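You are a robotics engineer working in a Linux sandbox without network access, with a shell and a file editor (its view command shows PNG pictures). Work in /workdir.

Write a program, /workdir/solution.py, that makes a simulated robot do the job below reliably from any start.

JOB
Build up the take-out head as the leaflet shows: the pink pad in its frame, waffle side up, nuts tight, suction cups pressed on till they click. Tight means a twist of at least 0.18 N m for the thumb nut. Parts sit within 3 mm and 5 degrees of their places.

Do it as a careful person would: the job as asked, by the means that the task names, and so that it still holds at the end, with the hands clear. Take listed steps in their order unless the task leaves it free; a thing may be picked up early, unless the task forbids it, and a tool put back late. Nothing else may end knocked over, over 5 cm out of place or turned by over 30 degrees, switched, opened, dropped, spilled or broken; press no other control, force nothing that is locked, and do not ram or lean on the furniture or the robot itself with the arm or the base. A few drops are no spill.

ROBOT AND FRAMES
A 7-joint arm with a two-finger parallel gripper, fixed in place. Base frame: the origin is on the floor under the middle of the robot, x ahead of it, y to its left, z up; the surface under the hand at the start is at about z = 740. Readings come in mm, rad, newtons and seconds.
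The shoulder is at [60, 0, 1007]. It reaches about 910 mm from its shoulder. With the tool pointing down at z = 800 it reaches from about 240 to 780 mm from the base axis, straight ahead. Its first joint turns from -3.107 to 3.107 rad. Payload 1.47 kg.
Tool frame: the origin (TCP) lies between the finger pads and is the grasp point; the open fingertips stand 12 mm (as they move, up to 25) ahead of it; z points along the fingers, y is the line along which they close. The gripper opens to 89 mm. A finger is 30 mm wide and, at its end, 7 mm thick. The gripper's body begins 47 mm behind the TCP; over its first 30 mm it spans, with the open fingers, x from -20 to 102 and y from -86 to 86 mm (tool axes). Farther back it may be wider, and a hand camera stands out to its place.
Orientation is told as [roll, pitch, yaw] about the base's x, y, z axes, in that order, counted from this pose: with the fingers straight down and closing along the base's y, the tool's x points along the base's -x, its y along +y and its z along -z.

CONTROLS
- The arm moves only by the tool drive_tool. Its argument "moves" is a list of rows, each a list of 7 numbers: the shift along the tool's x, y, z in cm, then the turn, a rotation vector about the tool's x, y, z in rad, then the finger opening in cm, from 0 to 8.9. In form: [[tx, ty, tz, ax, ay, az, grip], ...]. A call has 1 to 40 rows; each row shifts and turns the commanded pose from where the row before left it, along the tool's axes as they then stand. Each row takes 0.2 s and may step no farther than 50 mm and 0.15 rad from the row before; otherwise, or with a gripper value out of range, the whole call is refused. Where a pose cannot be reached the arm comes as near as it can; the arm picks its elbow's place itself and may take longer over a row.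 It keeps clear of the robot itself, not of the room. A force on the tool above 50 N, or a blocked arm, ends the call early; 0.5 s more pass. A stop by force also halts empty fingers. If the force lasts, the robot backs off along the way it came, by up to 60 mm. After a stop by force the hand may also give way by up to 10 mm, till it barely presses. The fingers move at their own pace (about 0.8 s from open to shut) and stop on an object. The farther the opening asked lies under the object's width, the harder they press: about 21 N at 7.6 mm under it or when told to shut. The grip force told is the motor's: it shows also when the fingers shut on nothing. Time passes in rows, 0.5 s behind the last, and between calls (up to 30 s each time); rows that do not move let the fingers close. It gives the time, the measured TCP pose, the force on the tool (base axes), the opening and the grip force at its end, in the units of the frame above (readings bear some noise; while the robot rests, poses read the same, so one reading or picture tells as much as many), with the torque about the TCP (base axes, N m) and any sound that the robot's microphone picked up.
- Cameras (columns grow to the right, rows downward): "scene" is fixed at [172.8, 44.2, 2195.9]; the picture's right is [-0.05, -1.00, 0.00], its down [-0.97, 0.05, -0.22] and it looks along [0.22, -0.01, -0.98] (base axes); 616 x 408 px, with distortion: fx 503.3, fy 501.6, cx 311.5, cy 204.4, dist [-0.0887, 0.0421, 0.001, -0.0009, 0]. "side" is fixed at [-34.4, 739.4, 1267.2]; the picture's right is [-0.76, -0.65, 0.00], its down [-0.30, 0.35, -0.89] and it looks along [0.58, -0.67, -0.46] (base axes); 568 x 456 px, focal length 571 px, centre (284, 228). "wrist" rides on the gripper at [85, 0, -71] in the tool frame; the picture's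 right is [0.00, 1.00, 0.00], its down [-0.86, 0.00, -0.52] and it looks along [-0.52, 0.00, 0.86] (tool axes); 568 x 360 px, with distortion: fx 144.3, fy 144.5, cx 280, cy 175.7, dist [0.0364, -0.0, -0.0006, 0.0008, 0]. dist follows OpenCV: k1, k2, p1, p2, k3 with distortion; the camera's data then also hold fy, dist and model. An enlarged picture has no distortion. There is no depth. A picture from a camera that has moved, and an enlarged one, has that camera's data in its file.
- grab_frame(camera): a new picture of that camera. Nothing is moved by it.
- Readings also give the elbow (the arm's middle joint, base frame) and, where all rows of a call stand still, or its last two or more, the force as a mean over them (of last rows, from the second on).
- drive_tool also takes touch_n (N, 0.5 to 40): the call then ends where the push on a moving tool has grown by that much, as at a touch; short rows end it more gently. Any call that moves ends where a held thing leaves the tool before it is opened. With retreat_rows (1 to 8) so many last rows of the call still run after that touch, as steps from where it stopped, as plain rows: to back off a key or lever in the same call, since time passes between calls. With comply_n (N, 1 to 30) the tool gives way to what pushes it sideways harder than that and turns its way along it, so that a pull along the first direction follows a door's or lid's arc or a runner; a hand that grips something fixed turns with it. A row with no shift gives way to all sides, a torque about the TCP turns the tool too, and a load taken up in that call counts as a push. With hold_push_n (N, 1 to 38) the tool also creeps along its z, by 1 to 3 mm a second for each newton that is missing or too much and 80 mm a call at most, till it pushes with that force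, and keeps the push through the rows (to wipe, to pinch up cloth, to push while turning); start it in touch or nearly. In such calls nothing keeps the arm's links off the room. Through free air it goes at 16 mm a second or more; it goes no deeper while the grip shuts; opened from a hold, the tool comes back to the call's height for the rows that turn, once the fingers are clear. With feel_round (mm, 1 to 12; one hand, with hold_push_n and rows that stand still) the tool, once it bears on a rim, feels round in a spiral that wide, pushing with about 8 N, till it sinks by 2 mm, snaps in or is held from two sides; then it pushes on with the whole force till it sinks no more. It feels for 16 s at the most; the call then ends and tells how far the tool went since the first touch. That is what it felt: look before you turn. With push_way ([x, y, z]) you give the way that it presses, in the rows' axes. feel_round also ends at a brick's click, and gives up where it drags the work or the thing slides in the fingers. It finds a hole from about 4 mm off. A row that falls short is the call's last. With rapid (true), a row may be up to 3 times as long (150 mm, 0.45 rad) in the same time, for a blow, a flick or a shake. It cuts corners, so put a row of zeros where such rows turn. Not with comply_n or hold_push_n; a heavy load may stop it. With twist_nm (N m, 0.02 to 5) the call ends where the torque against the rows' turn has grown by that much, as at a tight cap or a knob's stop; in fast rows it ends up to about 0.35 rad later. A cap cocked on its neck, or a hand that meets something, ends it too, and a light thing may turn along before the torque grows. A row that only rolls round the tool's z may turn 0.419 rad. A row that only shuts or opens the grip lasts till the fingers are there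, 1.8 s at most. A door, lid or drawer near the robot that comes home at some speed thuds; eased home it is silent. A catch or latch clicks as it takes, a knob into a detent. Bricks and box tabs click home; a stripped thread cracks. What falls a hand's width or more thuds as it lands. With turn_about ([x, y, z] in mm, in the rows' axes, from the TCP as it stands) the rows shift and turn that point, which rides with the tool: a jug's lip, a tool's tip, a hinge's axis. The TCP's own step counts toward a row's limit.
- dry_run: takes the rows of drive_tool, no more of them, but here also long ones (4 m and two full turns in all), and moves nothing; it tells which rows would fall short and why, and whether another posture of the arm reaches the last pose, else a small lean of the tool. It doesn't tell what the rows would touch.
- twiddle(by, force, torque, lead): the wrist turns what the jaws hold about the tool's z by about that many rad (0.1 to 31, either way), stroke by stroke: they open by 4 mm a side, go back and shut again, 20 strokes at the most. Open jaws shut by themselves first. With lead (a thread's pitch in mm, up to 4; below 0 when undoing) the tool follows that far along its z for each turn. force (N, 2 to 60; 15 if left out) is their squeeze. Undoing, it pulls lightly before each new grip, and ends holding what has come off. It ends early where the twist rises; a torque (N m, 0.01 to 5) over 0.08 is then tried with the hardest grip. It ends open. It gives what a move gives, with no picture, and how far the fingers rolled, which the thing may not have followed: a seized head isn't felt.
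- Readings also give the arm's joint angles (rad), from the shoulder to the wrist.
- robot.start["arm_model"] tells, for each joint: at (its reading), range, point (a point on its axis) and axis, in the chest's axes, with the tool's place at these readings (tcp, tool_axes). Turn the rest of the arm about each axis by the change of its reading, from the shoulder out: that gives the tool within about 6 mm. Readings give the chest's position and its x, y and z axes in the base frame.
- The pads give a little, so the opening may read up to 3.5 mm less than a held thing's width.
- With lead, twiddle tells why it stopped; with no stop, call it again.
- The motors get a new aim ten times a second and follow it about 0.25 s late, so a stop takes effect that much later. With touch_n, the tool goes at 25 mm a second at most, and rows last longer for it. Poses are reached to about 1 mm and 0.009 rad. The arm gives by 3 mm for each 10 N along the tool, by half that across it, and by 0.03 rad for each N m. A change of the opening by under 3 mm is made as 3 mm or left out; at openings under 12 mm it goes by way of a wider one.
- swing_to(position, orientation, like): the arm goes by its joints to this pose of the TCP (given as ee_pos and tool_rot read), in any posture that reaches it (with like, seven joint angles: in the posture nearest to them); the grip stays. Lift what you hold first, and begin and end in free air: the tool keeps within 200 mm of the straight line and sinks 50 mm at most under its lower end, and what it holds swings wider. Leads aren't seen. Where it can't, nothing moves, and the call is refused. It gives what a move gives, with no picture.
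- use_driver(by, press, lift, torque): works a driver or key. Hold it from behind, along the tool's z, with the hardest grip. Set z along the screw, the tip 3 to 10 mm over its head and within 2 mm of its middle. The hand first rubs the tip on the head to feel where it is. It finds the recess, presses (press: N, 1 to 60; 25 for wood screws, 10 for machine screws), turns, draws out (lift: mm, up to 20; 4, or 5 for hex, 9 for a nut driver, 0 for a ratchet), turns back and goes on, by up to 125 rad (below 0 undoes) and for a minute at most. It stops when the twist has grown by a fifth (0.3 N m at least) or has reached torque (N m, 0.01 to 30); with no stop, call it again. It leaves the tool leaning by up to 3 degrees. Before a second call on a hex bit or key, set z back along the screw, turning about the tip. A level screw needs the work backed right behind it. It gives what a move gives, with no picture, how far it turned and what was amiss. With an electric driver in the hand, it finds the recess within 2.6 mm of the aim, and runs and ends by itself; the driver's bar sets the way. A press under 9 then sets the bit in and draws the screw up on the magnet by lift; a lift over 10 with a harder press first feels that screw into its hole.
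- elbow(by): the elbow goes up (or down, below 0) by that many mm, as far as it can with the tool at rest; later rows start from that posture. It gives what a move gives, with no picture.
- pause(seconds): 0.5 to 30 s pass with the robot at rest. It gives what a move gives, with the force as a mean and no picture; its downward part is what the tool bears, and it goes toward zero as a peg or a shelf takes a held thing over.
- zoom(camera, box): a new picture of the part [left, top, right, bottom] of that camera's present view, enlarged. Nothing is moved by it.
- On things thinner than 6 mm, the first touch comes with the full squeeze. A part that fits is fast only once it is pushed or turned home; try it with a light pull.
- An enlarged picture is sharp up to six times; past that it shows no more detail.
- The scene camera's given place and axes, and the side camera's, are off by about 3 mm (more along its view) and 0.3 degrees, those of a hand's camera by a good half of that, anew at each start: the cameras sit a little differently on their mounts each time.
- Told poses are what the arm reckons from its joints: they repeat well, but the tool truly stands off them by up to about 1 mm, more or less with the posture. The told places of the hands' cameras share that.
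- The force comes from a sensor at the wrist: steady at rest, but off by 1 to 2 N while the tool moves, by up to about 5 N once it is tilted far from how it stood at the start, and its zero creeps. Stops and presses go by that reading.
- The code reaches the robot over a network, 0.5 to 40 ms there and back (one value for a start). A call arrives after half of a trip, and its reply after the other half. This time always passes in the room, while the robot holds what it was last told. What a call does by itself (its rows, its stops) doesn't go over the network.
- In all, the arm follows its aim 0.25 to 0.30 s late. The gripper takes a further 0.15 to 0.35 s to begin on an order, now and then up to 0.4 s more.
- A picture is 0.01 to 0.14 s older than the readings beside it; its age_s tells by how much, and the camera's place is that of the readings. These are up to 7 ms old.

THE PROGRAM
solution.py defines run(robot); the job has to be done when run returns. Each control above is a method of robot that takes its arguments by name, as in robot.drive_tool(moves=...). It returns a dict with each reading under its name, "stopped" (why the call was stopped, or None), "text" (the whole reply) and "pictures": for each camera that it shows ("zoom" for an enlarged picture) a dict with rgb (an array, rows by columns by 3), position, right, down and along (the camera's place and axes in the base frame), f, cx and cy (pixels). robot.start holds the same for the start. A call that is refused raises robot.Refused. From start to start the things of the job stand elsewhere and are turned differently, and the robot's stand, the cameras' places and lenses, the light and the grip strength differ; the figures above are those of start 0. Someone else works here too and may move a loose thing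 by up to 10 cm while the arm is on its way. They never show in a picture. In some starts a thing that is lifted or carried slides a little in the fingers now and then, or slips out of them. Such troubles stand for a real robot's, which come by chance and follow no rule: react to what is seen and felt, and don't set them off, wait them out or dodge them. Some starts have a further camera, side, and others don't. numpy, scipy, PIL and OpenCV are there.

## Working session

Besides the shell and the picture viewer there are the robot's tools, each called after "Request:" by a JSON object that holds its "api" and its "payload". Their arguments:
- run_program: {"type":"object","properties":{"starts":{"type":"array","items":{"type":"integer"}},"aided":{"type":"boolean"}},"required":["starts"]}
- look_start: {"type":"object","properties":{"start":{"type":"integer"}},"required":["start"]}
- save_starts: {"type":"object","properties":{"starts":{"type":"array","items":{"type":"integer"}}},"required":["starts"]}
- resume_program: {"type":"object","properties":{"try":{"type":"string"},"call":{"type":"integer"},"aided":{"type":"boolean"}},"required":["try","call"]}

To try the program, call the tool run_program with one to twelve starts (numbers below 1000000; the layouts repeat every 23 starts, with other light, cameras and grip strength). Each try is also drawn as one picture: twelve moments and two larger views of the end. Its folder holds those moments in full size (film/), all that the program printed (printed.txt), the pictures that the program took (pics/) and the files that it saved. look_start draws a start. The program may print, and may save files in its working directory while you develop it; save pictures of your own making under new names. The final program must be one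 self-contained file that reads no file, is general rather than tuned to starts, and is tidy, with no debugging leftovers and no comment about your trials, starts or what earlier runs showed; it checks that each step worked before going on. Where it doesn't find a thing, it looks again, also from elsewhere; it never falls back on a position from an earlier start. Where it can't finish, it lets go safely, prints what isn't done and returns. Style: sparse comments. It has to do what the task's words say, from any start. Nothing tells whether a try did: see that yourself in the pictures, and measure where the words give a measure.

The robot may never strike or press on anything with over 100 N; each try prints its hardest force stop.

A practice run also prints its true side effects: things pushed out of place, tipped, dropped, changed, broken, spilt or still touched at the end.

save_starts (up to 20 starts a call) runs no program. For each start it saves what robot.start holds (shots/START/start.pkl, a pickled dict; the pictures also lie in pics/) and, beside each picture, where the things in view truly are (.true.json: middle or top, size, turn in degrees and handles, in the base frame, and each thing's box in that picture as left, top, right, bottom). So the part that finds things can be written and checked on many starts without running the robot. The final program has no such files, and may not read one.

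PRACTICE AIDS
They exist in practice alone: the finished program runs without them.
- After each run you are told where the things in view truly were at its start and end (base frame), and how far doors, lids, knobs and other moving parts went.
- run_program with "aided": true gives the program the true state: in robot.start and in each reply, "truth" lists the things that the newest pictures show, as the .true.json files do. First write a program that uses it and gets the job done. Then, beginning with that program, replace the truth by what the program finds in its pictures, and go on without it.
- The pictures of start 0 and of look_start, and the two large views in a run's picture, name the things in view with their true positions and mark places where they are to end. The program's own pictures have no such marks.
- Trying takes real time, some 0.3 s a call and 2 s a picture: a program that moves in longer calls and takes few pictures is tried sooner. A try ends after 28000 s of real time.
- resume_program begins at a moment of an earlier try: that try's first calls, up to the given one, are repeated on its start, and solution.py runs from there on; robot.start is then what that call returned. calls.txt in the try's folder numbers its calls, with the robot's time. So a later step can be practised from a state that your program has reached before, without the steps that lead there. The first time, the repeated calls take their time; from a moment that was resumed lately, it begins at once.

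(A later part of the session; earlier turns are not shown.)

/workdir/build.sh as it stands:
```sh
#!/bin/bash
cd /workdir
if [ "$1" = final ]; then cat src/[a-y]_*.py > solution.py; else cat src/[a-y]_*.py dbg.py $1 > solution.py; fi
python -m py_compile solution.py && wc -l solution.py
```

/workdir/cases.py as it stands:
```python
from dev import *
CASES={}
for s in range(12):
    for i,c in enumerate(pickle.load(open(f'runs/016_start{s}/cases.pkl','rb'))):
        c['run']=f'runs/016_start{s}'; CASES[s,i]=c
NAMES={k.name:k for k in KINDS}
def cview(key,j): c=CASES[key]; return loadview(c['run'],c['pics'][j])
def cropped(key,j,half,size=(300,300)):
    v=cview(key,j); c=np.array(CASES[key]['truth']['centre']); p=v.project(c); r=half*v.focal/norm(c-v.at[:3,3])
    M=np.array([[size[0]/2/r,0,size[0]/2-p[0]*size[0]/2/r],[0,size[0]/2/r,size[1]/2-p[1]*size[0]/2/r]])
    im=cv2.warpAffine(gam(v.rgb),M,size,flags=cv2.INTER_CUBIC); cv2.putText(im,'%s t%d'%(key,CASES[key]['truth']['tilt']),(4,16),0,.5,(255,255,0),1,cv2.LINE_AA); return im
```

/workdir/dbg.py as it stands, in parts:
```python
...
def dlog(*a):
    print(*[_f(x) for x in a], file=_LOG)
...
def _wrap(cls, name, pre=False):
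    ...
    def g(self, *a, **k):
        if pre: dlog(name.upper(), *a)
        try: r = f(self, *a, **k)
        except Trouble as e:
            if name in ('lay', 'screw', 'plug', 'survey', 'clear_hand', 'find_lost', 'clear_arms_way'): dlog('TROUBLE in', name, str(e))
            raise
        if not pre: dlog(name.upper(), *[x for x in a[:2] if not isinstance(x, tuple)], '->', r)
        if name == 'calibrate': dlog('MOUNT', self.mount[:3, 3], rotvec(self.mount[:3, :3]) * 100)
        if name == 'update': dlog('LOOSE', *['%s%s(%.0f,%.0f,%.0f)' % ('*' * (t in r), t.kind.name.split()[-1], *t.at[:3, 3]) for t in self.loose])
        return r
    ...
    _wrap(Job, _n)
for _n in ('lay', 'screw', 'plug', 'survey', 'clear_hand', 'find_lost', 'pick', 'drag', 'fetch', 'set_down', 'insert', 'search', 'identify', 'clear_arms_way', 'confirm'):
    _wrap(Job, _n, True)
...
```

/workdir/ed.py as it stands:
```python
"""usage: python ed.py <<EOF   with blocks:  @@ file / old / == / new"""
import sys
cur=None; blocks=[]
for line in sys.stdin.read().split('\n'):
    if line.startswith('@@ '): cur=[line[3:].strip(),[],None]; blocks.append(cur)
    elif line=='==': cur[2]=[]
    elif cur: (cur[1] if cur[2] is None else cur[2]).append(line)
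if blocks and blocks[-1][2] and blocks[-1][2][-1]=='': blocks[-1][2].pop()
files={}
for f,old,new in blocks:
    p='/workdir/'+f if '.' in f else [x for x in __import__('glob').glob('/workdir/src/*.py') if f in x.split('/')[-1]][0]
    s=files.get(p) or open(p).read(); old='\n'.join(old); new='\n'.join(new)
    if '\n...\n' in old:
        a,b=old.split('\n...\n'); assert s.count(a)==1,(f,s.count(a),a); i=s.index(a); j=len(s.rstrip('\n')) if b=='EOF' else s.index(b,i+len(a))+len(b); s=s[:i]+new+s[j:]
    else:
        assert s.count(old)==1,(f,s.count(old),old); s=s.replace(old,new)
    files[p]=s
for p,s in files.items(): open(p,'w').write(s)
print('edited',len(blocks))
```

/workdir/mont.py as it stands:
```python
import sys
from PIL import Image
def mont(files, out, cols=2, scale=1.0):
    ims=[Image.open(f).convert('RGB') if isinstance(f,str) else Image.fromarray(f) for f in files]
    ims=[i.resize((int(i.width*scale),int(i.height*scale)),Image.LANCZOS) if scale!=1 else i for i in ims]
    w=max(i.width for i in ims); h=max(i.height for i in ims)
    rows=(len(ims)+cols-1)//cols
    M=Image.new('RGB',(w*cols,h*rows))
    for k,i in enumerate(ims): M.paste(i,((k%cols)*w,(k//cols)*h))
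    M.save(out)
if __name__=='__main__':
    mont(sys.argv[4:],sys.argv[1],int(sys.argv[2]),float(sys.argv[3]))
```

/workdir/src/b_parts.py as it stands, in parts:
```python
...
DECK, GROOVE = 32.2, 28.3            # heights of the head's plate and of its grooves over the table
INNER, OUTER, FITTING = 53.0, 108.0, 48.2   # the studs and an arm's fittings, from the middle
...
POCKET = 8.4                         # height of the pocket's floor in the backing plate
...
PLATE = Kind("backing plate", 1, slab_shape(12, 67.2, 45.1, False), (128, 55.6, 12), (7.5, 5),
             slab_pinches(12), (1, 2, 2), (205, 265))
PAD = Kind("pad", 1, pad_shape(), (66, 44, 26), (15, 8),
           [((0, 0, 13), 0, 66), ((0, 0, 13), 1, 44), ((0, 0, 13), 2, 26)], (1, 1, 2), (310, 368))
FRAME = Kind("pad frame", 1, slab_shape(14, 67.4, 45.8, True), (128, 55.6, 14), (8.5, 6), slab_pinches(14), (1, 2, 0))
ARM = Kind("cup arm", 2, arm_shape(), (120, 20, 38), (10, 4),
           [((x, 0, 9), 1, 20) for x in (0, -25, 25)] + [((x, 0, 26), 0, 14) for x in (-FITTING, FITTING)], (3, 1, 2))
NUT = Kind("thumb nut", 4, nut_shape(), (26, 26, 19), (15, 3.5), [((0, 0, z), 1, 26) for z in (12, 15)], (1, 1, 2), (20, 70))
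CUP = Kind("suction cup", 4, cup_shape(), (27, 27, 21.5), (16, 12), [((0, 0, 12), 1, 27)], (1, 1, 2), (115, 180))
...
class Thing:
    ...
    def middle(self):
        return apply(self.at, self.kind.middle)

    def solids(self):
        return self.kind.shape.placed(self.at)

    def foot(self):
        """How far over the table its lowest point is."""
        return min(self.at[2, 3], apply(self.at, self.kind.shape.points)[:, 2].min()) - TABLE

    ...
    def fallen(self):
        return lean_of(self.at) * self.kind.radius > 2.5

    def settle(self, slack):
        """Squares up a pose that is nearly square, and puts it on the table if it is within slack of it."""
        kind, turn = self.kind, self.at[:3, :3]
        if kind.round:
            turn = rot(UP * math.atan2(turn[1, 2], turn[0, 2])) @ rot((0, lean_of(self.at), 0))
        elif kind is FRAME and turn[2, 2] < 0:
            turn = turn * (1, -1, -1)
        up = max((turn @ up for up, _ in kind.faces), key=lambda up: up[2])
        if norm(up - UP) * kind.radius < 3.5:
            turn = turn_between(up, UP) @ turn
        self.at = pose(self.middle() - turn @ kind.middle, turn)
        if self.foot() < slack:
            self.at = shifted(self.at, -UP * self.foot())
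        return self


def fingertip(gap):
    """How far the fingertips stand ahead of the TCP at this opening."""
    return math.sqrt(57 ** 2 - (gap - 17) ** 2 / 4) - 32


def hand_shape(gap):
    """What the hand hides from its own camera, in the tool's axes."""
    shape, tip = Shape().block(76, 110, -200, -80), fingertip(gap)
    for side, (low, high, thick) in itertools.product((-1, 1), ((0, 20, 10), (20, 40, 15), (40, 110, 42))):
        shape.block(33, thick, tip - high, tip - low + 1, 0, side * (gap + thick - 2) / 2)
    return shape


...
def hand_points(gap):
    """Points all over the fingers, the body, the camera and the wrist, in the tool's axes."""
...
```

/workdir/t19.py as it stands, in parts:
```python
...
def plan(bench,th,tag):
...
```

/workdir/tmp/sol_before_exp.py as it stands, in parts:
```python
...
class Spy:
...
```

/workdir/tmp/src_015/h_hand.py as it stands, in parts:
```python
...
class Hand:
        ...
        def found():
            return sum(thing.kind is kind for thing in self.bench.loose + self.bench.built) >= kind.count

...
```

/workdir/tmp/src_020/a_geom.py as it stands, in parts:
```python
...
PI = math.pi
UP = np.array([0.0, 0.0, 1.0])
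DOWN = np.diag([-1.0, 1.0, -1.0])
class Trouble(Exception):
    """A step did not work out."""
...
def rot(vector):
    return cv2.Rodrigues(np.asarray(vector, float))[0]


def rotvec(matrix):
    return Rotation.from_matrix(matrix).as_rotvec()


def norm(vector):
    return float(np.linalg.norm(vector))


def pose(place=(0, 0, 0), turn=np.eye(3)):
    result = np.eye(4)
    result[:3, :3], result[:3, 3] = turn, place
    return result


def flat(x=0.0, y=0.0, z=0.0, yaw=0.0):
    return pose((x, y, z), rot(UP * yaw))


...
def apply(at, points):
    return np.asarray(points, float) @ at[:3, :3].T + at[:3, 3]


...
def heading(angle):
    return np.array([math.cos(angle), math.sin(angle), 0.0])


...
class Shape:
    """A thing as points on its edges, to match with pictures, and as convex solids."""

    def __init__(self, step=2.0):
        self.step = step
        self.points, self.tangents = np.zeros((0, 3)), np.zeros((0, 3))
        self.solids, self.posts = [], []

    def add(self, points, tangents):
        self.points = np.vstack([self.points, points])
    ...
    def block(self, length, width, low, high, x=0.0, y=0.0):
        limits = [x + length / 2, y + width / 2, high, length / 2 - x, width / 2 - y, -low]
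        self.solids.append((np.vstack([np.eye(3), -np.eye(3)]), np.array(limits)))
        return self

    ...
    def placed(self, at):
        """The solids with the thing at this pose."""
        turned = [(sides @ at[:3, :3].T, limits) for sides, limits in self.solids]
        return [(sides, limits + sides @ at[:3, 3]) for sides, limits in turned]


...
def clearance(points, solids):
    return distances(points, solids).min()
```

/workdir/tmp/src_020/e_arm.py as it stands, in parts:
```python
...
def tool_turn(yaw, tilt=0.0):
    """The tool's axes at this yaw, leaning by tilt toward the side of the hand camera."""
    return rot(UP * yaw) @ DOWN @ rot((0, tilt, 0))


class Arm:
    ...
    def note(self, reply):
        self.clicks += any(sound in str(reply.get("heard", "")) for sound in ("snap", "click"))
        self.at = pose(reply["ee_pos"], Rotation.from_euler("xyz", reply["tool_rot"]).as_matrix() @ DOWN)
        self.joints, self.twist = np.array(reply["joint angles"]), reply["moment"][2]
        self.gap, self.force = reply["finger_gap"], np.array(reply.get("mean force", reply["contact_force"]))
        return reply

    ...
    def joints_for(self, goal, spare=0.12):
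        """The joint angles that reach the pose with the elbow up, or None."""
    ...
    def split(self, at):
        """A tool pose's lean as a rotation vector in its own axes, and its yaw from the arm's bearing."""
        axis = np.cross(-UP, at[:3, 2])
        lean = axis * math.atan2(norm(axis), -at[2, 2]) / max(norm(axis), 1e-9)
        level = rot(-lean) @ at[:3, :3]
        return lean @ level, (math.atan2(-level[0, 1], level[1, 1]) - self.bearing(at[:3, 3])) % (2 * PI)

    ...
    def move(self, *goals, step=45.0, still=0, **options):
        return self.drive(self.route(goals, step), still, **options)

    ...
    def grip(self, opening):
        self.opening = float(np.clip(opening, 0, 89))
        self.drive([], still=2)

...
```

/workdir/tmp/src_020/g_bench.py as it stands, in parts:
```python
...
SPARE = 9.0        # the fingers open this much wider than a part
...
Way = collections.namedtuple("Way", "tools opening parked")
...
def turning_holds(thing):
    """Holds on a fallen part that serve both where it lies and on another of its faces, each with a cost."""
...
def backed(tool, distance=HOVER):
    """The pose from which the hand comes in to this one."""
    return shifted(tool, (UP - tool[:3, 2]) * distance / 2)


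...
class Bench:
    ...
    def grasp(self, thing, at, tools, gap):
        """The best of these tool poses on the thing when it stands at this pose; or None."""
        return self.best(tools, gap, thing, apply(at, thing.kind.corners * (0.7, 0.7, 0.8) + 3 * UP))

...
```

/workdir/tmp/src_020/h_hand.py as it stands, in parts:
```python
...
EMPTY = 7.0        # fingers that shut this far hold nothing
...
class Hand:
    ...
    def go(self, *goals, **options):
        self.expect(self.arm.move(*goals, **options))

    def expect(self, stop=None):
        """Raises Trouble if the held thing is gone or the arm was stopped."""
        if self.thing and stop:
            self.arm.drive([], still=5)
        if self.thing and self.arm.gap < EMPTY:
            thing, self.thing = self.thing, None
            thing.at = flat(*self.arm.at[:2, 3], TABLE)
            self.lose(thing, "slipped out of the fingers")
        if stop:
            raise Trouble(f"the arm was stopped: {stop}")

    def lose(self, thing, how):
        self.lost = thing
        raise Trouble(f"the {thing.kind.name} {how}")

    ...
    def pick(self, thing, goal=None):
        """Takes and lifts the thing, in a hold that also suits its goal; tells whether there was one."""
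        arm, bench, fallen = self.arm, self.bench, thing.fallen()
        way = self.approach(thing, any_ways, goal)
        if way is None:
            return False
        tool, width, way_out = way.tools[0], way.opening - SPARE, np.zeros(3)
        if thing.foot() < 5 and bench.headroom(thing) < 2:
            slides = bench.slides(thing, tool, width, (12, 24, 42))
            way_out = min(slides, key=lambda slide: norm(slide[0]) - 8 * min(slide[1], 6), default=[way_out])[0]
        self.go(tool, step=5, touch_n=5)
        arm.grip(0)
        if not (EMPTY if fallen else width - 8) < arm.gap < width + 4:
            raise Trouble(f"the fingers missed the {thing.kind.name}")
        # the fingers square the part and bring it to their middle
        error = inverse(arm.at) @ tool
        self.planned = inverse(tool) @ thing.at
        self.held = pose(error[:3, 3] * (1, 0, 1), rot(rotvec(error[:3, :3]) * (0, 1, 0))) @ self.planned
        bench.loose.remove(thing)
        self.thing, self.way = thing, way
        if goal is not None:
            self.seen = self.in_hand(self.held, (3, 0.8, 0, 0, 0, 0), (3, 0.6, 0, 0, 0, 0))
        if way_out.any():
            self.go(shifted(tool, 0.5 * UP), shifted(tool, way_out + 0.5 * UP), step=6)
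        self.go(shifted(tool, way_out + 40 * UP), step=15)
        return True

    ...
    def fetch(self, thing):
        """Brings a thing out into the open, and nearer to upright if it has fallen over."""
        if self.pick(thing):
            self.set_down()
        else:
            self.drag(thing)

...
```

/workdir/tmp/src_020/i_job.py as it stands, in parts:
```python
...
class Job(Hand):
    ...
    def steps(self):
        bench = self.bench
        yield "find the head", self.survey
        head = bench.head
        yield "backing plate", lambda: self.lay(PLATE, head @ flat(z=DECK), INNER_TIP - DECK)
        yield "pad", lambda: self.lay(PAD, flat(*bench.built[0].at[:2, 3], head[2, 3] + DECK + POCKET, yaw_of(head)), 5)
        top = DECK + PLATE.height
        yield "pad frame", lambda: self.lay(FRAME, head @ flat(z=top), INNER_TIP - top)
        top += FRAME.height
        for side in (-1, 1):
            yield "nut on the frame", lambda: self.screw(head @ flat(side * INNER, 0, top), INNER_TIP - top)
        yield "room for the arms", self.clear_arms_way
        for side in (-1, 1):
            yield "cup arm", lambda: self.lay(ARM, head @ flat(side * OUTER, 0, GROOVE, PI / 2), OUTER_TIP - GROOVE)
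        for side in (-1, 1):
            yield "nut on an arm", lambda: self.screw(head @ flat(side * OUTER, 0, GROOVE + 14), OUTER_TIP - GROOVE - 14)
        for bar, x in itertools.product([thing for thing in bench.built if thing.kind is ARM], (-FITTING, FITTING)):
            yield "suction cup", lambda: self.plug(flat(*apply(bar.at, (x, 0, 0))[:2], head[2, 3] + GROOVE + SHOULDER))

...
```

```bash
cd /workdir && cp -r src tmp/src_021 2>/dev/null; python ed.py <<'EOT'
@@ geom
class Shape:
    """A thing as points on its edges, to match with pictures, and as convex solids."""
==
def alike(first, second, shift, turn):
    return norm((first - second)[:3, 3]) < shift and norm(rotvec(first[:3, :3].T @ second[:3, :3])) < turn


class Shape:
    """A thing as points on its edges, to match with pictures, and as convex solids."""
@@ parts
           [((x, 0, 9), 1, 20) for x in (0, -25, 25)] + [((x, 0, 26), 0, 14) for x in (-FITTING, FITTING)], (3, 1, 2))
==
           [((x, 0, 7), 1, 20) for x in (0, -25, 25, -46, 46)] + [((x, 0, 26), 0, 14) for x in (-FITTING, FITTING)], (3, 1, 2))
@@ parts
    def settle(self, slack):
        """Squares up a pose that is nearly square, and puts it on the table if it is within slack of it."""
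==
    def settle(self, slack, propped=True):
        """Squares up a pose that is nearly square, and puts it on the table if it is within slack of it."""
@@ parts
        if norm(up - UP) * kind.radius < 3.5:
==
        if norm(up - UP) * kind.radius < (3.5 if propped or abs(turn[2, 2]) < 0.9 else 8):
@@ bench
    kind, body = thing.kind, Shape().block(122, 172, -200, -47, 41)
...
            yield Way([thing.at @ flat(yaw=turn) @ hold for turn in turns], width + SPARE, rest @ hold)
==
    kind, points = thing.kind, apply(thing.at, thing.kind.shape.points)
    turns = kind.turns[::2] if kind.round and abs(thing.at[2, 2]) > 0.95 else (0,)
    for _, hold, width, rest in sorted(turning_holds(thing), key=lambda found: found[0]):
        hand = hand_shape(width + SPARE).block(122, 172, -200, -46, 41)
        if all(clearance(points, hand.placed(backed(thing.at @ hold, back))) > 0.8 for back in (0, 8, 16, 32)):
            yield Way([thing.at @ flat(yaw=turn) @ hold for turn in turns], width + SPARE, rest @ hold)
@@ bench
        self.loose, self.built = [], []
==
        self.loose, self.built = [], []
        self.shunned = []       # tool poses at which a grasp has failed
@@ bench
            tool = self.grasp(thing, thing.at, way.tools, way.opening)
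==
            tools = [tool for tool in way.tools if not any(alike(tool, failed, 8, 0.3) for failed in self.shunned)]
            tool = self.grasp(thing, thing.at, tools, way.opening)
@@ hand
            raise Trouble(f"the arm was stopped: {stop}")
==
            raise Trouble(f"the arm was stopped ({stop.split(';')[0]})")
@@ hand
            thing.least_match = 0.45
            self.bench.loose.append(thing.settle(5))
==
            thing.least_match, propped = 0.45, clearance(apply(thing.at, kind.shape.points), self.bench.solids()) < 4
            self.bench.loose.append(thing.settle(5, propped))
@@ hand
            if way and stayed and way.opening == first.opening:
...
                    return way
==
            if way and stayed and way.opening == first.opening and alike(first.tools[0], way.tools[0], 12, 0.3):
                self.bench.shunned.append(way.tools[0])
                self.go(backed(way.tools[0], 32), step=20)
                return way
@@ hand
        self.go(tool, step=5, touch_n=5)
        arm.grip(0)
        if not (EMPTY if fallen else width - 8) < arm.gap < width + 4:
            raise Trouble(f"the fingers missed the {thing.kind.name}")
==
        if arm.move(tool, step=5, touch_n=5):
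            self.lose(thing, "couldn't be reached without touching something")
        arm.grip(0)
        if not (EMPTY if fallen else width - 8) < arm.gap < width + 4:
            self.lose(thing, "wasn't caught by the fingers")
        bench.shunned.pop()
@@ job
            return norm(thing.middle() - goal[:3, 3]) + 500 * thing.failures - 1500 * (thing.fallen() or thing.foot() > 1)
==
            return norm(thing.middle() - goal[:3, 3]) + 500 * thing.failures - 1500 * thing.fallen()
@@ job
    def put(self, kind, goal, entry, depth, force):
==
    def clear(self, space=()):
        """Moves loose things off the head and off each other, and away from these solids."""
        for _ in range(8):
            near = [thing for thing in self.bench.loose
                    if thing.foot() > 2 or clearance(apply(thing.at, thing.kind.shape.points), space) < 22]
            if not near:
                return
            self.fetch(max(near, key=Thing.foot))
        raise Trouble("loose parts are in the way")

    def put(self, kind, goal, entry, depth, force):
        self.clear()
@@ job
    def clear_arms_way(self):
...
    def steps(self):
==
    def steps(self):
@@ job
        yield "room for the arms", self.clear_arms_way
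==
        space = Shape().block(20, 120, 0, 60, -OUTER).block(20, 120, 0, 60, OUTER).placed(head)
        yield "room for the arms", lambda: self.clear(space)
@@ dbg.py
'clear_hand', 'find_lost', 'clear_arms_way'): dlog('TROUBLE in', name, str(e))
==
'clear_hand', 'find_lost') or name == 'clear' and a: dlog('TROUBLE in', name, str(e))
@@ dbg.py
'identify', 'clear_arms_way', 'confirm'):
==
'identify', 'clear', 'confirm'):
EOT
./build.sh; cat t15.py | head -30; grep -n "^LOOSE\|^CALIBRATE\|^FIND_LEAFLET\|^CONFIRM\|^LOCATE" runs/021_start48/log.txt runs/021_start28/log.txt | cut -c1-260 | awk 'NR<=22'
```

```text
edited 17
1805 solution.py
from cases import *
import sys,time
def world(key):
    c=CASES[key]; sol=HEAD.placed(c['head'])
    for n,at in c['built']+c['loose']: sol+=NAMES[n].shape.placed(at)
    return sol
if __name__=='__main__':
  keys=[k for k,c in CASES.items() if len(c['pics'])>=3 and c['kind'].split()[-1] in sys.argv[1].split(',') and (c['truth']['tilt']>0 or c['truth']['centre'][2]>762 or k[0] in (2,9))]
  out={}
  for key in keys[:int(sys.argv[2])]:
    c=CASES[key]; kind=NAMES[c['kind']]; views=[cview(key,j) for j in range(1,len(c['pics']))]; t=c['truth']; ctr=np.array(t['centre'])
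    t0=time.time(); th,w=locate(views,kind,ctr+np.array((.5,-.4,0))*kind.radius,world(key)); at=th.at; th.settle(5); out[key]=th.at
    print(key,kind.name[-3:],'t%d/%d/%d'%(t['tilt'],math.degrees(lean_of(at)),math.degrees(lean_of(th.at))),*np.round(th.middle()-ctr).astype(int),'w%.2f'%w,'%.0fs'%(time.time()-t0),flush=True)
    pickle.dump(out,open('tmp/loc_%s.pkl'%sys.argv[1][:3],'wb'))
runs/021_start48/log.txt:15:FIND_LEAFLET . -> True
runs/021_start48/log.txt:41:CALIBRATE . [617.5 219.9 740.0 y1.573 l0.000] -> [620.0 220.6 739.9 y1.571 l0.000]
runs/021_start48/log.txt:44:LOOSE *plate(457,172,740) *pad(496,274,740) *nut(546,78,740) *nut(637,-193,740) *nut(667,-98,740) *nut(423,76,740) *cup(777,98,740) *cup(760,163,740) *cup(696,-203,740) *cup(750,-33,740) *frame(646,594,740) *arm(700,78,740) *arm(514
runs/021_start48/log.txt:80:CONFIRM <backing plate [620.2 220.4 772.2 y1.573 l0.000]> [620.0 220.6 772.1 y1.571 l0.000]
runs/021_start48/log.txt:111:CONFIRM <pad [620.6 220.5 778.3 y1.571 l0.000]> [620.2 220.8 780.5 y1.571 l0.000]
runs/021_start48/log.txt:143:CONFIRM <pad frame [620.5 220.6 784.1 y1.572 l0.000]> [620.0 220.6 784.1 y1.571 l0.000]
runs/021_start48/log.txt:370:LOOSE nut(637,-193,740) nut(667,-98,740) cup(777,98,740) cup(760,163,740) cup(750,-33,740) cup(696,-203,740) arm(514,-47,740)
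runs/021_start48/log.txt:384:LOOSE nut(637,-193,740) nut(667,-98,740) cup(750,-33,740) cup(777,98,740) cup(696,-203,740) cup(760,163,740) arm(514,-47,740)
runs/021_start48/log.txt:395:LOCATE 3 <cup arm [694.3 82.0 750.8 y1.348 l1.570]> up [0.0, -1.0, -0.0] worth 1.41 cpu 75.53
runs/021_start28/log.txt:15:FIND_LEAFLET . -> True
runs/021_start28/log.txt:37:CALIBRATE . [618.5 315.0 740.0 y1.571 l0.000] -> [619.1 320.7 739.9 y1.570 l0.000]
runs/021_start28/log.txt:40:LOOSE *plate(445,442,740) *pad(592,539,740) *nut(548,-161,740) *nut(546,5,740) *nut(725,66,740) *nut(479,115,740) *cup(499,-140,740) *cup(773,-56,740) *cup(646,111,740) *cup(609,176,740) *frame(436,605,740) *arm(833,36,740) *arm(488
runs/021_start28/log.txt:70:CONFIRM <backing plate [619.6 320.9 772.3 y1.570 l0.000]> [619.1 320.7 772.1 y1.570 l0.000]
runs/021_start28/log.txt:130:CONFIRM <pad [619.7 321.1 780.2 y-1.574 l0.000]> [619.8 320.9 780.5 y1.570 l0.000]
runs/021_start28/log.txt:164:CONFIRM <pad frame [618.8 321.1 784.2 y1.571 l0.000]> [619.1 320.7 784.1 y1.570 l0.000]
runs/021_start28/log.txt:412:LOOSE nut(548,-161,740) nut(546,5,740) cup(490,119,740) cup(646,111,740) cup(499,-140,740) cup(773,-56,740) arm(833,36,740)
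runs/021_start28/log.txt:426:LOOSE nut(548,-161,740) nut(546,5,740) cup(773,-56,740) cup(499,-140,740) cup(490,119,740) cup(646,111,740) arm(833,36,740)
runs/021_start28/log.txt:438:LOCATE 3 <cup arm [623.2 231.9 786.2 y0.437 l0.073]> up [0.01, -0.07, -1.0] worth 0.79 cpu 55.33
runs/021_start28/log.txt:710:LOOSE nut(548,-161,740) nut(546,5,740) cup(490,119,740) cup(773,-56,740) cup(499,-140,740) cup(646,111,740) arm(624,232,786) *arm(451,234,740)
runs/021_start28/log.txt:721:LOCATE 3 <cup arm [451.4 234.5 742.2 y-0.026 l0.015]> up [0.01, 0.01, 1.0] worth 1.36 cpu 42.31
runs/021_start28/log.txt:1324:LOOSE nut(548,-161,740) nut(546,5,740) cup(490,119,740) cup(773,-56,740) cup(499,-140,740) cup(646,111,740) arm(624,232,786) *arm(427,236,740)
runs/021_start28/log.txt:1336:LOCATE 3 <cup arm [426.8 235.9 741.7 y0.000 l0.005]> up [0.0, 0.0, 1.0] worth 1.34 cpu 41.03
```

```bash
cd /workdir && export OMP_NUM_THREADS=1 && cat > t23.py <<'EOT'
from t19 import *
def built(head,arms=0):
    b=[Thing(PLATE,head@flat(z=DECK)),Thing(PAD,head@flat(z=DECK+POCKET)),Thing(FRAME,head@flat(z=DECK+12))]
    b+=[Thing(NUT,head@flat(s*INNER,0,DECK+26)) for s in (-1,1)]
    b+=[Thing(ARM,head@flat(s*OUTER,0,GROOVE,PI/2)) for s in (-1,1)[:arms]]
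    return b
def mk(head,loose,arms=0):
    b=Bench(arm); b.head=head; b.built=built(head,arms); b.loose=[Thing(k,flat(x,y,740,1.5)) for k,x,y in loose]; return b
if __name__=='__main__':
  b=mk(flat(620,220.6,740,1.571),[(NUT,637,-193),(NUT,667,-98),(CUP,750,-33),(CUP,777,98),(CUP,696,-203),(CUP,760,163),(ARM,514,-47)])
  th=Thing(ARM,pose((693.9,82.3,749.7),rot(UP*1.349)@rot((-PI/2,0,0)))); print(th.at[2,:3]); plan(b,th,'48')
  b=mk(flat(619.1,320.7,740,1.571),[(NUT,548,-161),(NUT,546,5),(CUP,773,-56),(CUP,499,-140),(CUP,490,119),(CUP,646,111),(ARM,833,36)])
  th=Thing(ARM,pose((623.2,231.9,786.2),rot(UP*0.437)@rot((PI+.07,0,0)))).settle(5); print(th.at[2,:3]); plan(b,th,'28')
EOT
python t23.py; python t19.py
```

```text
[ 0.000000e+00 -1.000000e+00  6.123234e-17]
48 pick(0,0) put 0 lift 0 tip[-48, 8, 32]->90; pick(0,0) put 0 lift 0 tip[-48, 8, 32]->90; pick(0,0) put 0 lift 0 tip[-48, 8, 32]->90; pick(0,0) put 0 lift 0 tip[-48, 8, 32]->90; pick(0,0) put 0 lift 0 tip[-48, 8, 32]->90 3s
[ 0.         -0.06994285 -0.997551  ]
28 pick(4,0) put 0 lift 0 tip[55, 0, 18]->180; pick(0,0) put 0 lift 0 tip[0, 0, 18]->180; pick(0,0) put 0 lift 0 tip[0, 0, 18]->180; pick(0,0) put 0 lift 0 tip[0, 0, 18]->180; pick(0,0) put 0 lift 0 tip[0, 0, 18]->180 15s
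(0, 2) cup t179 r654 pick(0,60) put -29 lift 3 tip[6, 3, 5]->90; pick(0,-29) put 60 lift 2 tip[4, 0, 13]->0 0s
(0, 4) cup t71 r652 pick(0,-11) put 60 lift 0 tip[6, 0, 15]->0 0s
(0, 5) nut t180 r493 pick(0,60) put -29 lift 5 tip[-4, 7, 3]->90; pick(0,-29) put 60 lift 1 tip[2, 0, 14]->0 1s
(0, 6) cup t70 r418 pick(0,52) put -18 lift 0 tip[-5, 0, 7]->0 0s
(1, 3) nut t180 r482 pick(0,0) put 0 lift 0 tip[0, 0, 15]->180; pick(0,60) put -29 lift 5 tip[-8, 0, 3]->90; pick(0,59) put -30 lift -0 tip[-4, 0, 10]->0 1s
(1, 4) cup t68 r784 pick(0,50) put -18 lift 0 tip[-5, 0, 7]->0 0s
(1, 5) nut t90 r584 pick(0,59) put -30 lift -0 tip[-4, 0, 10]->0 0s
(1, 6) cup t180 r629 pick(0,60) put -29 lift 3 tip[3, -6, 5]->90; pick(0,-29) put 60 lift 2 tip[4, 0, 13]->0 0s
(2, 5) cup t71 r465 pick(0,53) put -18 lift 0 tip[-5, 0, 7]->0 0s
(2, 7) cup t71 r449 pick(0,53) put -18 lift 0 tip[-5, 0, 7]->0 0s
(2, 9) cup t70 r452 pick(0,52) put -18 lift 0 tip[-5, 0, 7]->0 0s
(3, 4) cup t180 r428 pick(0,60) put -29 lift 3 tip[-6, -3, 5]->90; pick(0,-29) put 60 lift 2 tip[4, 0, 13]->0 0s
(3, 5) nut t34 r611 pick(0,-28) put 5 lift -0 tip[1, 0, 4]->0 0s
(4, 3) nut t179 r595 pick(0,59) put -29 lift 5 tip[-8, 0, 3]->90; pick(0,59) put -30 lift 0 tip[-4, 0, 10]->0 0s
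(4, 4) cup t70 r395 pick(0,52) put -18 lift 0 tip[-5, 0, 7]->0 0s
(4, 5) nut t180 r557 pick(0,59) put -29 lift 5 tip[4, 7, 3]->90; pick(0,59) put -30 lift 0 tip[-4, 0, 10]->0 0s
(4, 6) cup t68 r468 pick(0,-14) put 53 lift 1 tip[4, 0, 13]->0 0s
(5, 1) nut t16 r624 pick(0,22) put 5 lift 0 tip[-7, 0, 5]->0 3s
(5, 2) cup t69 r722 pick(0,39) put -30 lift 0 tip[1, 0, 10]->0 1s
(6, 4) cup t70 r442 pick(0,52) put -18 lift 0 tip[-5, 0, 7]->0 0s
(6, 6) cup t71 r641 pick(0,-17) put 53 lift 0 tip[7, 0, 15]->0 0s
(6, 7) nut t179 r483 pick(0,60) put -29 lift 5 tip[7, 4, 3]->90; pick(0,60) put -30 lift 0 tip[-4, 0, 10]->0 0s
(6, 8) cup t180 r575 pick(0,60) put -29 lift 3 tip[-3, -6, 5]->90; pick(0,-29) put 60 lift 2 tip[4, 0, 13]->0 0s
(7, 2) nut t180 r472 pick(0,59) put -29 lift 5 tip[0, 8, 3]->90; pick(0,60) put -30 lift 0 tip[-4, 0, 10]->0 0s
(7, 3) cup t180 r544 pick(0,60) put -29 lift 3 tip[-6, -3, 5]->90; pick(0,-29) put 60 lift 2 tip[4, 0, 13]->0 0s
(7, 4) nut t179 r530 pick(0,60) put -29 lift 5 tip[8, 0, 3]->90; pick(0,59) put -30 lift -0 tip[-4, 0, 10]->0 0s
(0, 0) ame t90 r519 DRAG ([-1.0, -45.0, 27.0], 43) 26s
(1, 0) ame t11 r495 DRAG ([0.0, -45.0, 7.0], 17) 3s
(2, 0) ate t164 r497 pick(0,-32) put 41 lift 0 tip[-8, 0, 13]->90; pick(0,-48) put 41 lift -0 tip[-11, 0, 12]->0 1s
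(2, 2) pad t180 r534 pick(0,59) put -29 lift 0 tip[-14, 0, 11]->90; pick(0,-29) put 60 lift 0 tip[-14, 0, 15]->0 1s
(4, 0) ame t7 r513 pick(6,-4) put 0 lift 0 tip[0, 0, 2]->0 0s
```

```bash
cd /workdir && sed -n 440,460p runs/021_start48/log.txt | cut -c1-200; ls runs/021_start48 runs/021_start48/film
```

```text
  #326 dr 2  t556 645.1 42.3 774.8 | -0.01 0.94 2.9 F 3.0 -1.9 2.3 Mz -0.1 g 28.3 0.0 q3 2.63  
  #327 dr 4  t558 632.0 46.4 798.4 | -0.01 0.94 2.91 F 0.2 0.0 0.4 Mz 0.01 g 28.9 0.0 q3 2.59  
  #328 dr 4  t559 631.8 47.4 884.6 | -0.01 0.94 2.92 F 0.2 0.1 0.4 Mz -0.01 g 28.9 0.0 q3 2.41  
CLEAR_ARMS_WAY
FETCH <cup arm [694.1 82.0 749.8 y1.347 l1.571]>
PICK <cup arm [694.1 82.0 749.8 y1.347 l1.571]>
  #329 dr 16  t564 627.5 47.0 884.6 | 0.01 0.94 2.92 F 0.6 -0.2 0.3 Mz 0.01 g 22.8 0.0 q3 2.42  
  #330 el 0 by=150 t565 628.1 47.8 885.0 | 0.01 0.94 2.92 F 0.4 0.1 0.4 Mz -0.01 g 22.8 0.0 q3 2.63  
  #331 dr 6  t567 628.6 46.8 807.2 | 0.01 0.94 2.93 F 0.4 -0.1 0.4 Mz 0.01 g 22.8 0.1 q3 2.64  
  #332 zoom wrist pic 61
EXAMINE <cup arm [694.1 82.0 749.8 y1.347 l1.571]> [694.1 82.0 749.8 y1.347 l1.571] -> ([693.9 82.3 749.7 y1.349 l1.571] 0.85)
  #333 dr 1  t569 634.6 47.2 794.4 | 0.0 0.95 2.92 F 0.5 -0.3 -0.1 Mz 0.03 g 22.8 0.0 q3 2.65  
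APPROACH <cup arm [693.9 82.3 749.7 y1.349 l1.571]> . -> Way([647.0 43.5 769.0 y-0.222 l0.942] 23.0 [-48.2 -19.3 37.2 y-1.571 l0.628])
  #334 dr 6 touch_n=5 t570 642.4 44.3 777.6 | -0.0 0.95 2.92 F 0.6 -0.1 0.8 Mz 0.01 g 22.8 0.1 q3 2.63 TOUCH 
TROUBLE in clear_arms_way the arm was stopped: stopped in row 6: the force on the tool changed by as much as was asked; the commanded pose now lies on the row's line, as far along as the tool got
CLEAR_HAND
  #335 dr 2  t572 642.3 44.2 777.5 | -0.0 0.95 2.92 F 0.4 -0.5 0.7 Mz 0.04 g 28.9 0.1 q3 2.63  
  #336 dr 4  t573 630.5 46.9 801.0 | -0.0 0.95 2.92 F 0.3 -0.2 0.2 Mz 0.02 g 28.9 0.0 q3 2.6  
  #337 dr 4  t574 630.2 46.6 885.2 | -0.0 0.95 2.92 F 0.4 -0.2 0.2 Mz 0.01 g 28.9 0.0 q3 2.42  
CLEAR_ARMS_WAY
FETCH <cup arm [693.9 82.3 749.7 y1.349 l1.571]>
runs/021_start48:
calls.txt
film
film.png
log.txt
pics
printed.txt
solution.py
views.pkl

runs/021_start48/film:
00_0s.png
01_26s.png
02_60s.png
03_98s.png
04_130s.png
05_162s.png
06_205s.png
07_256s.png
08_316s.png
09_437s.png
10_578s.png
11_686s.png
```

```bash
cd /workdir && grep -n -A1 "TOUCH" runs/021_start48/log.txt | grep -v TROUBLE | tail -24 | cut -c1-160; grep -A2 "^CLEAR_HAND" runs/021_start48/log.txt | grep "dr 2" | cut -c1-150
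```

```text
259:  #196 dr 8 touch_n=3.5 t312 619.8 273.1 839.4 | 0.0 0.01 -1.57 F -0.2 -0.1 0.5 Mz 0.0 g 26.0 27.8 q3 2.48 TOUCH 
260-  #197 dr 2  t313 619.8 273.1 839.4 | 0.0 0.01 -1.57 F -0.1 0.0 0.2 Mz 0.0 g 26.0 28.3 q3 2.48  
--
406:  #308 dr 6 touch_n=5 t526 644.5 43.8 776.1 | -0.01 0.94 2.91 F 1.5 -1.3 2.5 Mz -0.03 g 22.8 0.2 q3 2.66 TOUCH 
--
421:  #316 dr 6 touch_n=5 t541 646.0 43.3 774.9 | -0.01 0.94 2.91 F 1.2 -0.4 1.2 Mz -0.02 g 22.8 0.2 q3 2.63 TOUCH 
--
437:  #325 dr 6 touch_n=5 t555 645.9 44.2 775.4 | -0.01 0.94 2.91 F 1.4 0.0 1.3 Mz -0.05 g 22.8 0.4 q3 2.63 TOUCH 
--
453:  #334 dr 6 touch_n=5 t570 642.4 44.3 777.6 | -0.0 0.95 2.92 F 0.6 -0.1 0.8 Mz 0.01 g 22.8 0.1 q3 2.63 TOUCH 
--
469:  #343 dr 6 touch_n=5 t585 644.3 44.7 776.4 | -0.0 0.94 2.92 F 1.7 0.1 1.5 Mz -0.09 g 22.8 0.0 q3 2.66 TOUCH 
--
485:  #352 dr 6 touch_n=5 t600 645.9 44.7 774.9 | -0.01 0.94 2.91 F 1.6 0.1 1.4 Mz -0.06 g 23.1 0.1 q3 2.66 TOUCH 
--
501:  #361 dr 6 touch_n=5 t615 646.0 44.1 775.3 | -0.01 0.94 2.91 F 1.7 -0.3 1.1 Mz -0.07 g 23.1 0.1 q3 2.63 TOUCH 
--
517:  #370 dr 6 touch_n=5 t630 642.6 44.1 777.4 | -0.0 0.94 2.91 F 0.7 -0.4 1.0 Mz 0.01 g 23.1 0.0 q3 2.65 TOUCH 
--
533:  #379 dr 6 touch_n=5 t644 644.4 44.2 776.3 | -0.0 0.94 2.92 F 2.5 0.6 1.3 Mz -0.17 g 23.1 0.1 q3 2.66 TOUCH 
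--
549:  #388 dr 6 touch_n=5 t660 644.4 44.0 776.4 | 0.0 0.94 2.92 F 1.8 -0.3 1.0 Mz -0.07 g 23.1 0.1 q3 2.65 TOUCH 
--
565:  #397 dr 6 touch_n=5 t675 647.2 43.2 773.2 | -0.01 0.94 2.9 F 2.2 -0.7 1.7 Mz -0.08 g 23.1 0.0 q3 2.64 TOUCH 
  #275 dr 2  t450 673.4 84.3 885.0 | 0.0 -0.0 -1.83 F -0.3 -0.2 0.2 Mz 0.0 g 6.0 0.1 q3 2.41  
  #309 dr 2  t528 644.4 44.5 776.0 | -0.01 0.94 2.91 F 1.1 -0.9 2.8 Mz -0.01 g 28.9 0.0 q3 2.67  
  #317 dr 2  t542 645.9 42.3 774.4 | -0.0 0.94 2.91 F 2.5 -2.3 2.3 Mz -0.07 g 28.3 0.1 q3 2.62  
  #326 dr 2  t556 645.1 42.3 774.8 | -0.01 0.94 2.9 F 3.0 -1.9 2.3 Mz -0.1 g 28.3 0.0 q3 2.63  
  #335 dr 2  t572 642.3 44.2 777.5 | -0.0 0.95 2.92 F 0.4 -0.5 0.7 Mz 0.04 g 28.9 0.1 q3 2.63  
  #344 dr 2  t586 643.7 43.7 776.8 | -0.01 0.94 2.92 F 2.0 -1.4 1.5 Mz -0.05 g 28.9 0.0 q3 2.67  
  #353 dr 2  t601 645.6 42.7 775.1 | -0.01 0.94 2.91 F 3.5 -1.5 2.7 Mz -0.15 g 28.9 0.0 q3 2.66  
  #362 dr 2  t616 645.2 42.8 775.2 | -0.0 0.94 2.91 F 1.9 -2.0 2.6 Mz -0.07 g 28.9 0.0 q3 2.62  
  #371 dr 2  t631 642.5 44.0 777.4 | -0.0 0.94 2.91 F 0.4 -0.5 0.5 Mz 0.02 g 29.2 0.1 q3 2.65  
  #380 dr 2  t646 644.1 43.6 776.1 | -0.01 0.94 2.91 F 2.4 -0.9 1.5 Mz -0.09 g 29.2 0.1 q3 2.66  
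  #389 dr 2  t661 643.8 44.1 776.8 | -0.0 0.94 2.92 F 2.0 -1.0 0.9 Mz -0.05 g 28.9 0.1 q3 2.65  
  #398 dr 2  t676 647.1 42.2 773.5 | -0.01 0.94 2.9 F 4.7 -2.4 2.5 Mz -0.19 g 28.9 0.1 q3 2.64  
```

View /workdir/runs/021_start48/film/10_578s.png

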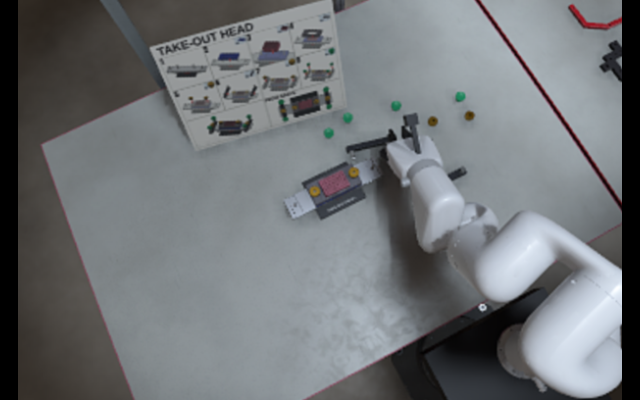

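```bash
cd /workdir && export OMP_NUM_THREADS=1 && python ed.py <<'EOT'
@@ parts
 + [((x, 0, 26), 0, 14) for x in (-FITTING, FITTING)], (3, 1, 2))
==
 + [((x, 0, 27), 0, 14) for x in (-FITTING, FITTING)], (3, 1, 2))
@@ parts
    profile = ((0, 7), (8, 8.5), (16, 10), (24, 11), (32, 13), (42, 20), (50, 28), (58, 36), (65, 42), (95, 42))
...
    points += itertools.product((60, 112), (-26, 26), (-105,))
==
    points = []
    for height in range(0, 97, 8):
        thick = np.interp(height, (0, 24, 32, 42, 66), (7, 11, 13, 20, 54 - gap / 7))
        outline = [(x, out) for x in np.linspace(-15.5, 15.5, 5) for out in (0, thick)]
        outline += itertools.product((-15.5, 15.5), np.arange(8, thick - 3, 8))
        points += [(x, side * (gap / 2 + out), fingertip(gap) - height) for x, out in outline for side in (-1, 1)]
    points += itertools.product(np.linspace(-20, 102, 9), np.linspace(-26, 26, 5), (-47, -77))
    points += itertools.product((60, 112), (-26, 26), (-105,))
EOT
python t23.py; python t19.py | tail -5; python - <<'EOT'
from dev import *
print(len(hand_points(35)))
EOT
```

```text
edited 2
[ 0.000000e+00 -1.000000e+00  6.123234e-17]
48 pick(0,0) put 0 lift 0 tip[-48, 8, 33]->90; pick(0,60) put -29 lift -0 tip[-48, -6, 19]->0 1s
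[ 0.         -0.06994285 -0.997551  ]
28 pick(4,0) put 0 lift 0 tip[55, 0, 18]->180; pick(0,0) put 0 lift 0 tip[0, 0, 18]->180; pick(0,0) put 0 lift 0 tip[0, 0, 18]->180; pick(0,0) put 0 lift 0 tip[0, 0, 18]->180; pick(0,0) put 0 lift 0 tip[0, 0, 18]->180 23s
(0, 0) ame t90 r519 DRAG ([-1.0, -45.0, 27.0], 43) 54s
(1, 0) ame t11 r495 DRAG ([0.0, -45.0, 7.0], 17) 7s
(2, 0) ate t164 r497 pick(0,-26) put 47 lift 0 tip[-10, 0, 12]->90; pick(0,-48) put 41 lift 0 tip[-11, 0, 12]->0 2s
(2, 2) pad t180 r534 pick(0,59) put -29 lift 0 tip[-14, 0, 11]->90; pick(0,-29) put 60 lift 0 tip[-14, 0, 15]->0 1s
(4, 0) ame t7 r513 pick(6,-4) put 0 lift 0 tip[0, 0, 2]->0 0s
574
```

```bash
cd /workdir && export OMP_NUM_THREADS=1 && python ed.py <<'EOT'
@@ e_arm
    def raise_elbow(self):
==
    def unflip(self):
        """Turns a flipped shoulder back, at a place where the upper arm stands upright."""
        bearing, back = self.bearing(self.aim[:3, 3]), self.aim
        self.move(pose((*(self.shoulder + 480 * heading(bearing))[:2], 1020), tool_turn(bearing + self.split(back)[1])))
        joints, angles = self.joints_for(self.aim, 0), Rotation.from_matrix(self.aim[:3, :3] @ DOWN).as_euler("xyz")
        if joints is not None:
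            self.note(self.robot.swing_to(position=self.aim[:3, 3].tolist(), orientation=angles.tolist(), like=joints.tolist()))
        return self.move(back)

    def raise_elbow(self):
@@ hand
        arm.raise_elbow()
==
        if abs(arm.joints[2]) > 1.8:
            self.expect(arm.unflip())
        arm.raise_elbow()
EOT
cat > exp.py <<'EOT'

def run(robot):
    robot = Spy(robot)
    arm = Arm(robot); dlog(str(arm.joints))
    dlog(arm.unflip(), str(arm.joints))
    arm.raise_elbow(); dlog(str(arm.joints))
    print(open('log.txt').read())
EOT
./build.sh exp.py
```

```text
edited 2
1826 solution.py
```

Request:
{"api": "resume_program", "payload": {"try": "021_start54", "call": 16}}

```text
start 54: the program ran to its end; ended at 24 s after 4 calls; force stops 0; side effects: none; picture: runs/022_start54/film.png
truly, at the start (base frame, mm): backing plate middle [732.0, 271.0, 746.0], turned -72.0 degrees; pink waffle pad middle [507.0, 362.0, 753.0], turned 176.0 degrees; pad frame middle [606.0, 534.0, 747.0], turned -105.0 degrees; cup arm middle [607.0, -275.0, 759.0], turned -58.0 degrees; cup arm middle [424.0, 265.0, 759.0], turned -2.0 degrees; thumb nut middle [428.0, -246.0, 749.0], turned 158.0 degrees; suction cup middle [652.0, 32.0, 751.0], turned -149.0 degrees; thumb nut middle [772.0, -52.0, 749.0], turned 39.0 degrees; suction cup middle [530.0, -139.0, 751.0], turned 67.0 degrees; thumb nut middle [557.0, 87.0, 749.0], turned 70.0 degrees; suction cup middle [525.0, -55.0, 751.0], turned 25.0 degrees; thumb nut middle [691.0, -139.0, 749.0], turned -140.0 degrees; suction cup middle [653.0, -78.0, 751.0], turned 150.0 degrees
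truly, at the end (base frame, mm): backing plate middle [732.0, 271.0, 746.0], turned -72.0 degrees; pink waffle pad middle [507.0, 362.0, 753.0], turned 176.0 degrees; pad frame middle [606.0, 534.0, 747.0], turned -105.0 degrees; cup arm middle [607.0, -275.0, 759.0], turned -58.0 degrees; cup arm middle [424.0, 265.0, 759.0], turned -2.0 degrees; thumb nut middle [428.0, -246.0, 749.0], turned 158.0 degrees; suction cup middle [652.0, 32.0, 751.0], turned -149.0 degrees; thumb nut middle [772.0, -52.0, 749.0], turned 39.0 degrees; suction cup middle [530.0, -139.0, 751.0], turned 67.0 degrees; thumb nut middle [557.0, 87.0, 749.0], turned 70.0 degrees; suction cup middle [525.0, -55.0, 751.0], turned 25.0 degrees; thumb nut middle [691.0, -139.0, 749.0], turned -140.0 degrees; suction cup middle [653.0, -78.0, 751.0], turned 150.0 degrees; leaflet middle [925.0, 206.0, 873.0], turned -83.0 degrees
[-2.374 -0.649  2.723  1.424  0.272  1.122  2.189]
  #1 dr 5  t18 490.2 212.7 1020.6 | 0.0 -0.0 1.26 F -0.1 -0.4 -0.3 Mz 0.0 g 60.1 0.2 q3 2.46  
  #2 sw 0  t22 490.6 212.6 1020.4 | 0.0 0.0 1.26 F -0.1 -0.4 -0.1 Mz 0.0 g 60.1 0.2 q3 2.45  
  #3 dr 5  t23 622.8 279.1 884.2 | -0.0 0.0 1.26 F 0.0 -0.2 -0.4 Mz 0.0 g 60.1 0.1 q3 2.55  
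None [-2.26  -0.693  2.553  1.415  0.394  1.152  2.119]
  #4 el 0 by=150 t24 622.4 279.4 884.5 | -0.01 0.0 1.26 F 0.4 -0.3 -0.6 Mz 0.0 g 60.1 0.2 q3 2.74  
[-2.386 -0.646  2.74   1.426  0.262  1.119  2.192]
```

```bash
cd /workdir && cat > exp.py <<'EOT'

def run(robot):
    arm = Arm(robot)
    bearing, back = arm.bearing(arm.aim[:3, 3]), arm.aim
    for r,z in ((480,1020),(400,1020)):
        arm.move(pose((*(arm.shoulder + r * heading(bearing))[:2], z), tool_turn(bearing + arm.split(back)[1])))
        joints, angles = arm.joints_for(arm.aim, 0), Rotation.from_matrix(arm.aim[:3, :3] @ DOWN).as_euler("xyz")
        print(arm.joints, joints.round(2))
        try:
            rep = arm.note(robot.swing_to(position=arm.aim[:3, 3].tolist(), orientation=angles.tolist(), like=joints.tolist()))
            print(rep['text'][:300], arm.joints)
        except robot.Refused as e: print('refused', e)
EOT
./build.sh exp.py
```

```text
1831 solution.py
```

Request:
{"api": "resume_program", "payload": {"try": "021_start54", "call": 16}}

```text
start 54: the program ran to its end; ended at 26 s after 4 calls; force stops 0; side effects: none; picture: runs/023_start54/film.png
truly, at the start (base frame, mm): backing plate middle [732.0, 271.0, 746.0], turned -72.0 degrees; pink waffle pad middle [507.0, 362.0, 753.0], turned 176.0 degrees; pad frame middle [606.0, 534.0, 747.0], turned -105.0 degrees; cup arm middle [607.0, -275.0, 759.0], turned -58.0 degrees; cup arm middle [424.0, 265.0, 759.0], turned -2.0 degrees; thumb nut middle [428.0, -246.0, 749.0], turned 158.0 degrees; suction cup middle [652.0, 32.0, 751.0], turned -149.0 degrees; thumb nut middle [772.0, -52.0, 749.0], turned 39.0 degrees; suction cup middle [530.0, -139.0, 751.0], turned 67.0 degrees; thumb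 nut middle [557.0, 87.0, 749.0], turned 70.0 degrees; suction cup middle [525.0, -55.0, 751.0], turned 25.0 degrees; thumb nut middle [691.0, -139.0, 749.0], turned -140.0 degrees; suction cup middle [653.0, -78.0, 751.0], turned 150.0 degrees
truly, at the end (base frame, mm): backing plate middle [732.0, 271.0, 746.0], turned -72.0 degrees; pink waffle pad middle [507.0, 362.0, 753.0], turned 176.0 degrees; pad frame middle [606.0, 534.0, 747.0], turned -105.0 degrees; cup arm middle [607.0, -275.0, 759.0], turned -58.0 degrees; cup arm middle [424.0, 265.0, 759.0], turned -2.0 degrees; thumb nut middle [428.0, -246.0, 749.0], turned 158.0 degrees; suction cup middle [652.0, 32.0, 751.0], turned -149.0 degrees; thumb nut middle [772.0, -52.0, 749.0], turned 39.0 degrees; suction cup middle [530.0, -139.0, 751.0], turned 67.0 degrees; thumb nut middle [557.0, 87.0, 749.0], turned 70.0 degrees; suction cup middle [525.0, -55.0, 751.0], turned 25.0 degrees; thumb nut middle [691.0, -139.0, 749.0], turned -140.0 degrees; suction cup middle [653.0, -78.0, 751.0], turned 150.0 degrees
[-1.998 -0.007  2.454  1.883  0.007  1.251  2.334] [0.46 0.   0.   1.88 0.   1.25 2.34]
time: 21.7
ee_pos: [491.0, 212.5, 1019.4]
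tool_rot: [0.0, 0.002, 1.262]
contact_force: [0.2, -0.1, -0.3]
moment: [0.02, 0.03, 0.0]
finger_gap: 60.1
gripper_force: 0.1
joint angles: [-1.993, -0.012, 2.449, 1.88, 0.009, 1.255, 2.332]
elbow: [109.0, 26.0, 1298.9]
chest position: [0.1, -0.1, 1006.8]
che [-1.993 -0.012  2.449  1.88   0.009  1.255  2.332]
[-1.991  0.328  2.536  2.157 -0.194  1.26   2.51 ] [ 0.46 -0.26  0.    2.16 -0.    1.24  2.34]
time: 26.3
ee_pos: [418.6, 177.7, 1020.0]
tool_rot: [0.004, 0.0, 1.259]
contact_force: [0.0, -0.4, -0.5]
moment: [0.06, 0.0, 0.0]
finger_gap: 60.1
gripper_force: 0.0
joint angles: [0.435, -0.26, 0.023, 2.157, 0.009, 1.246, 2.337]
elbow: [37.0, -9.0, 1303.9]
chest position: [0.1, -0.1, 1006.8]
chest  [ 0.435 -0.26   0.023  2.157  0.009  1.246  2.337]
```

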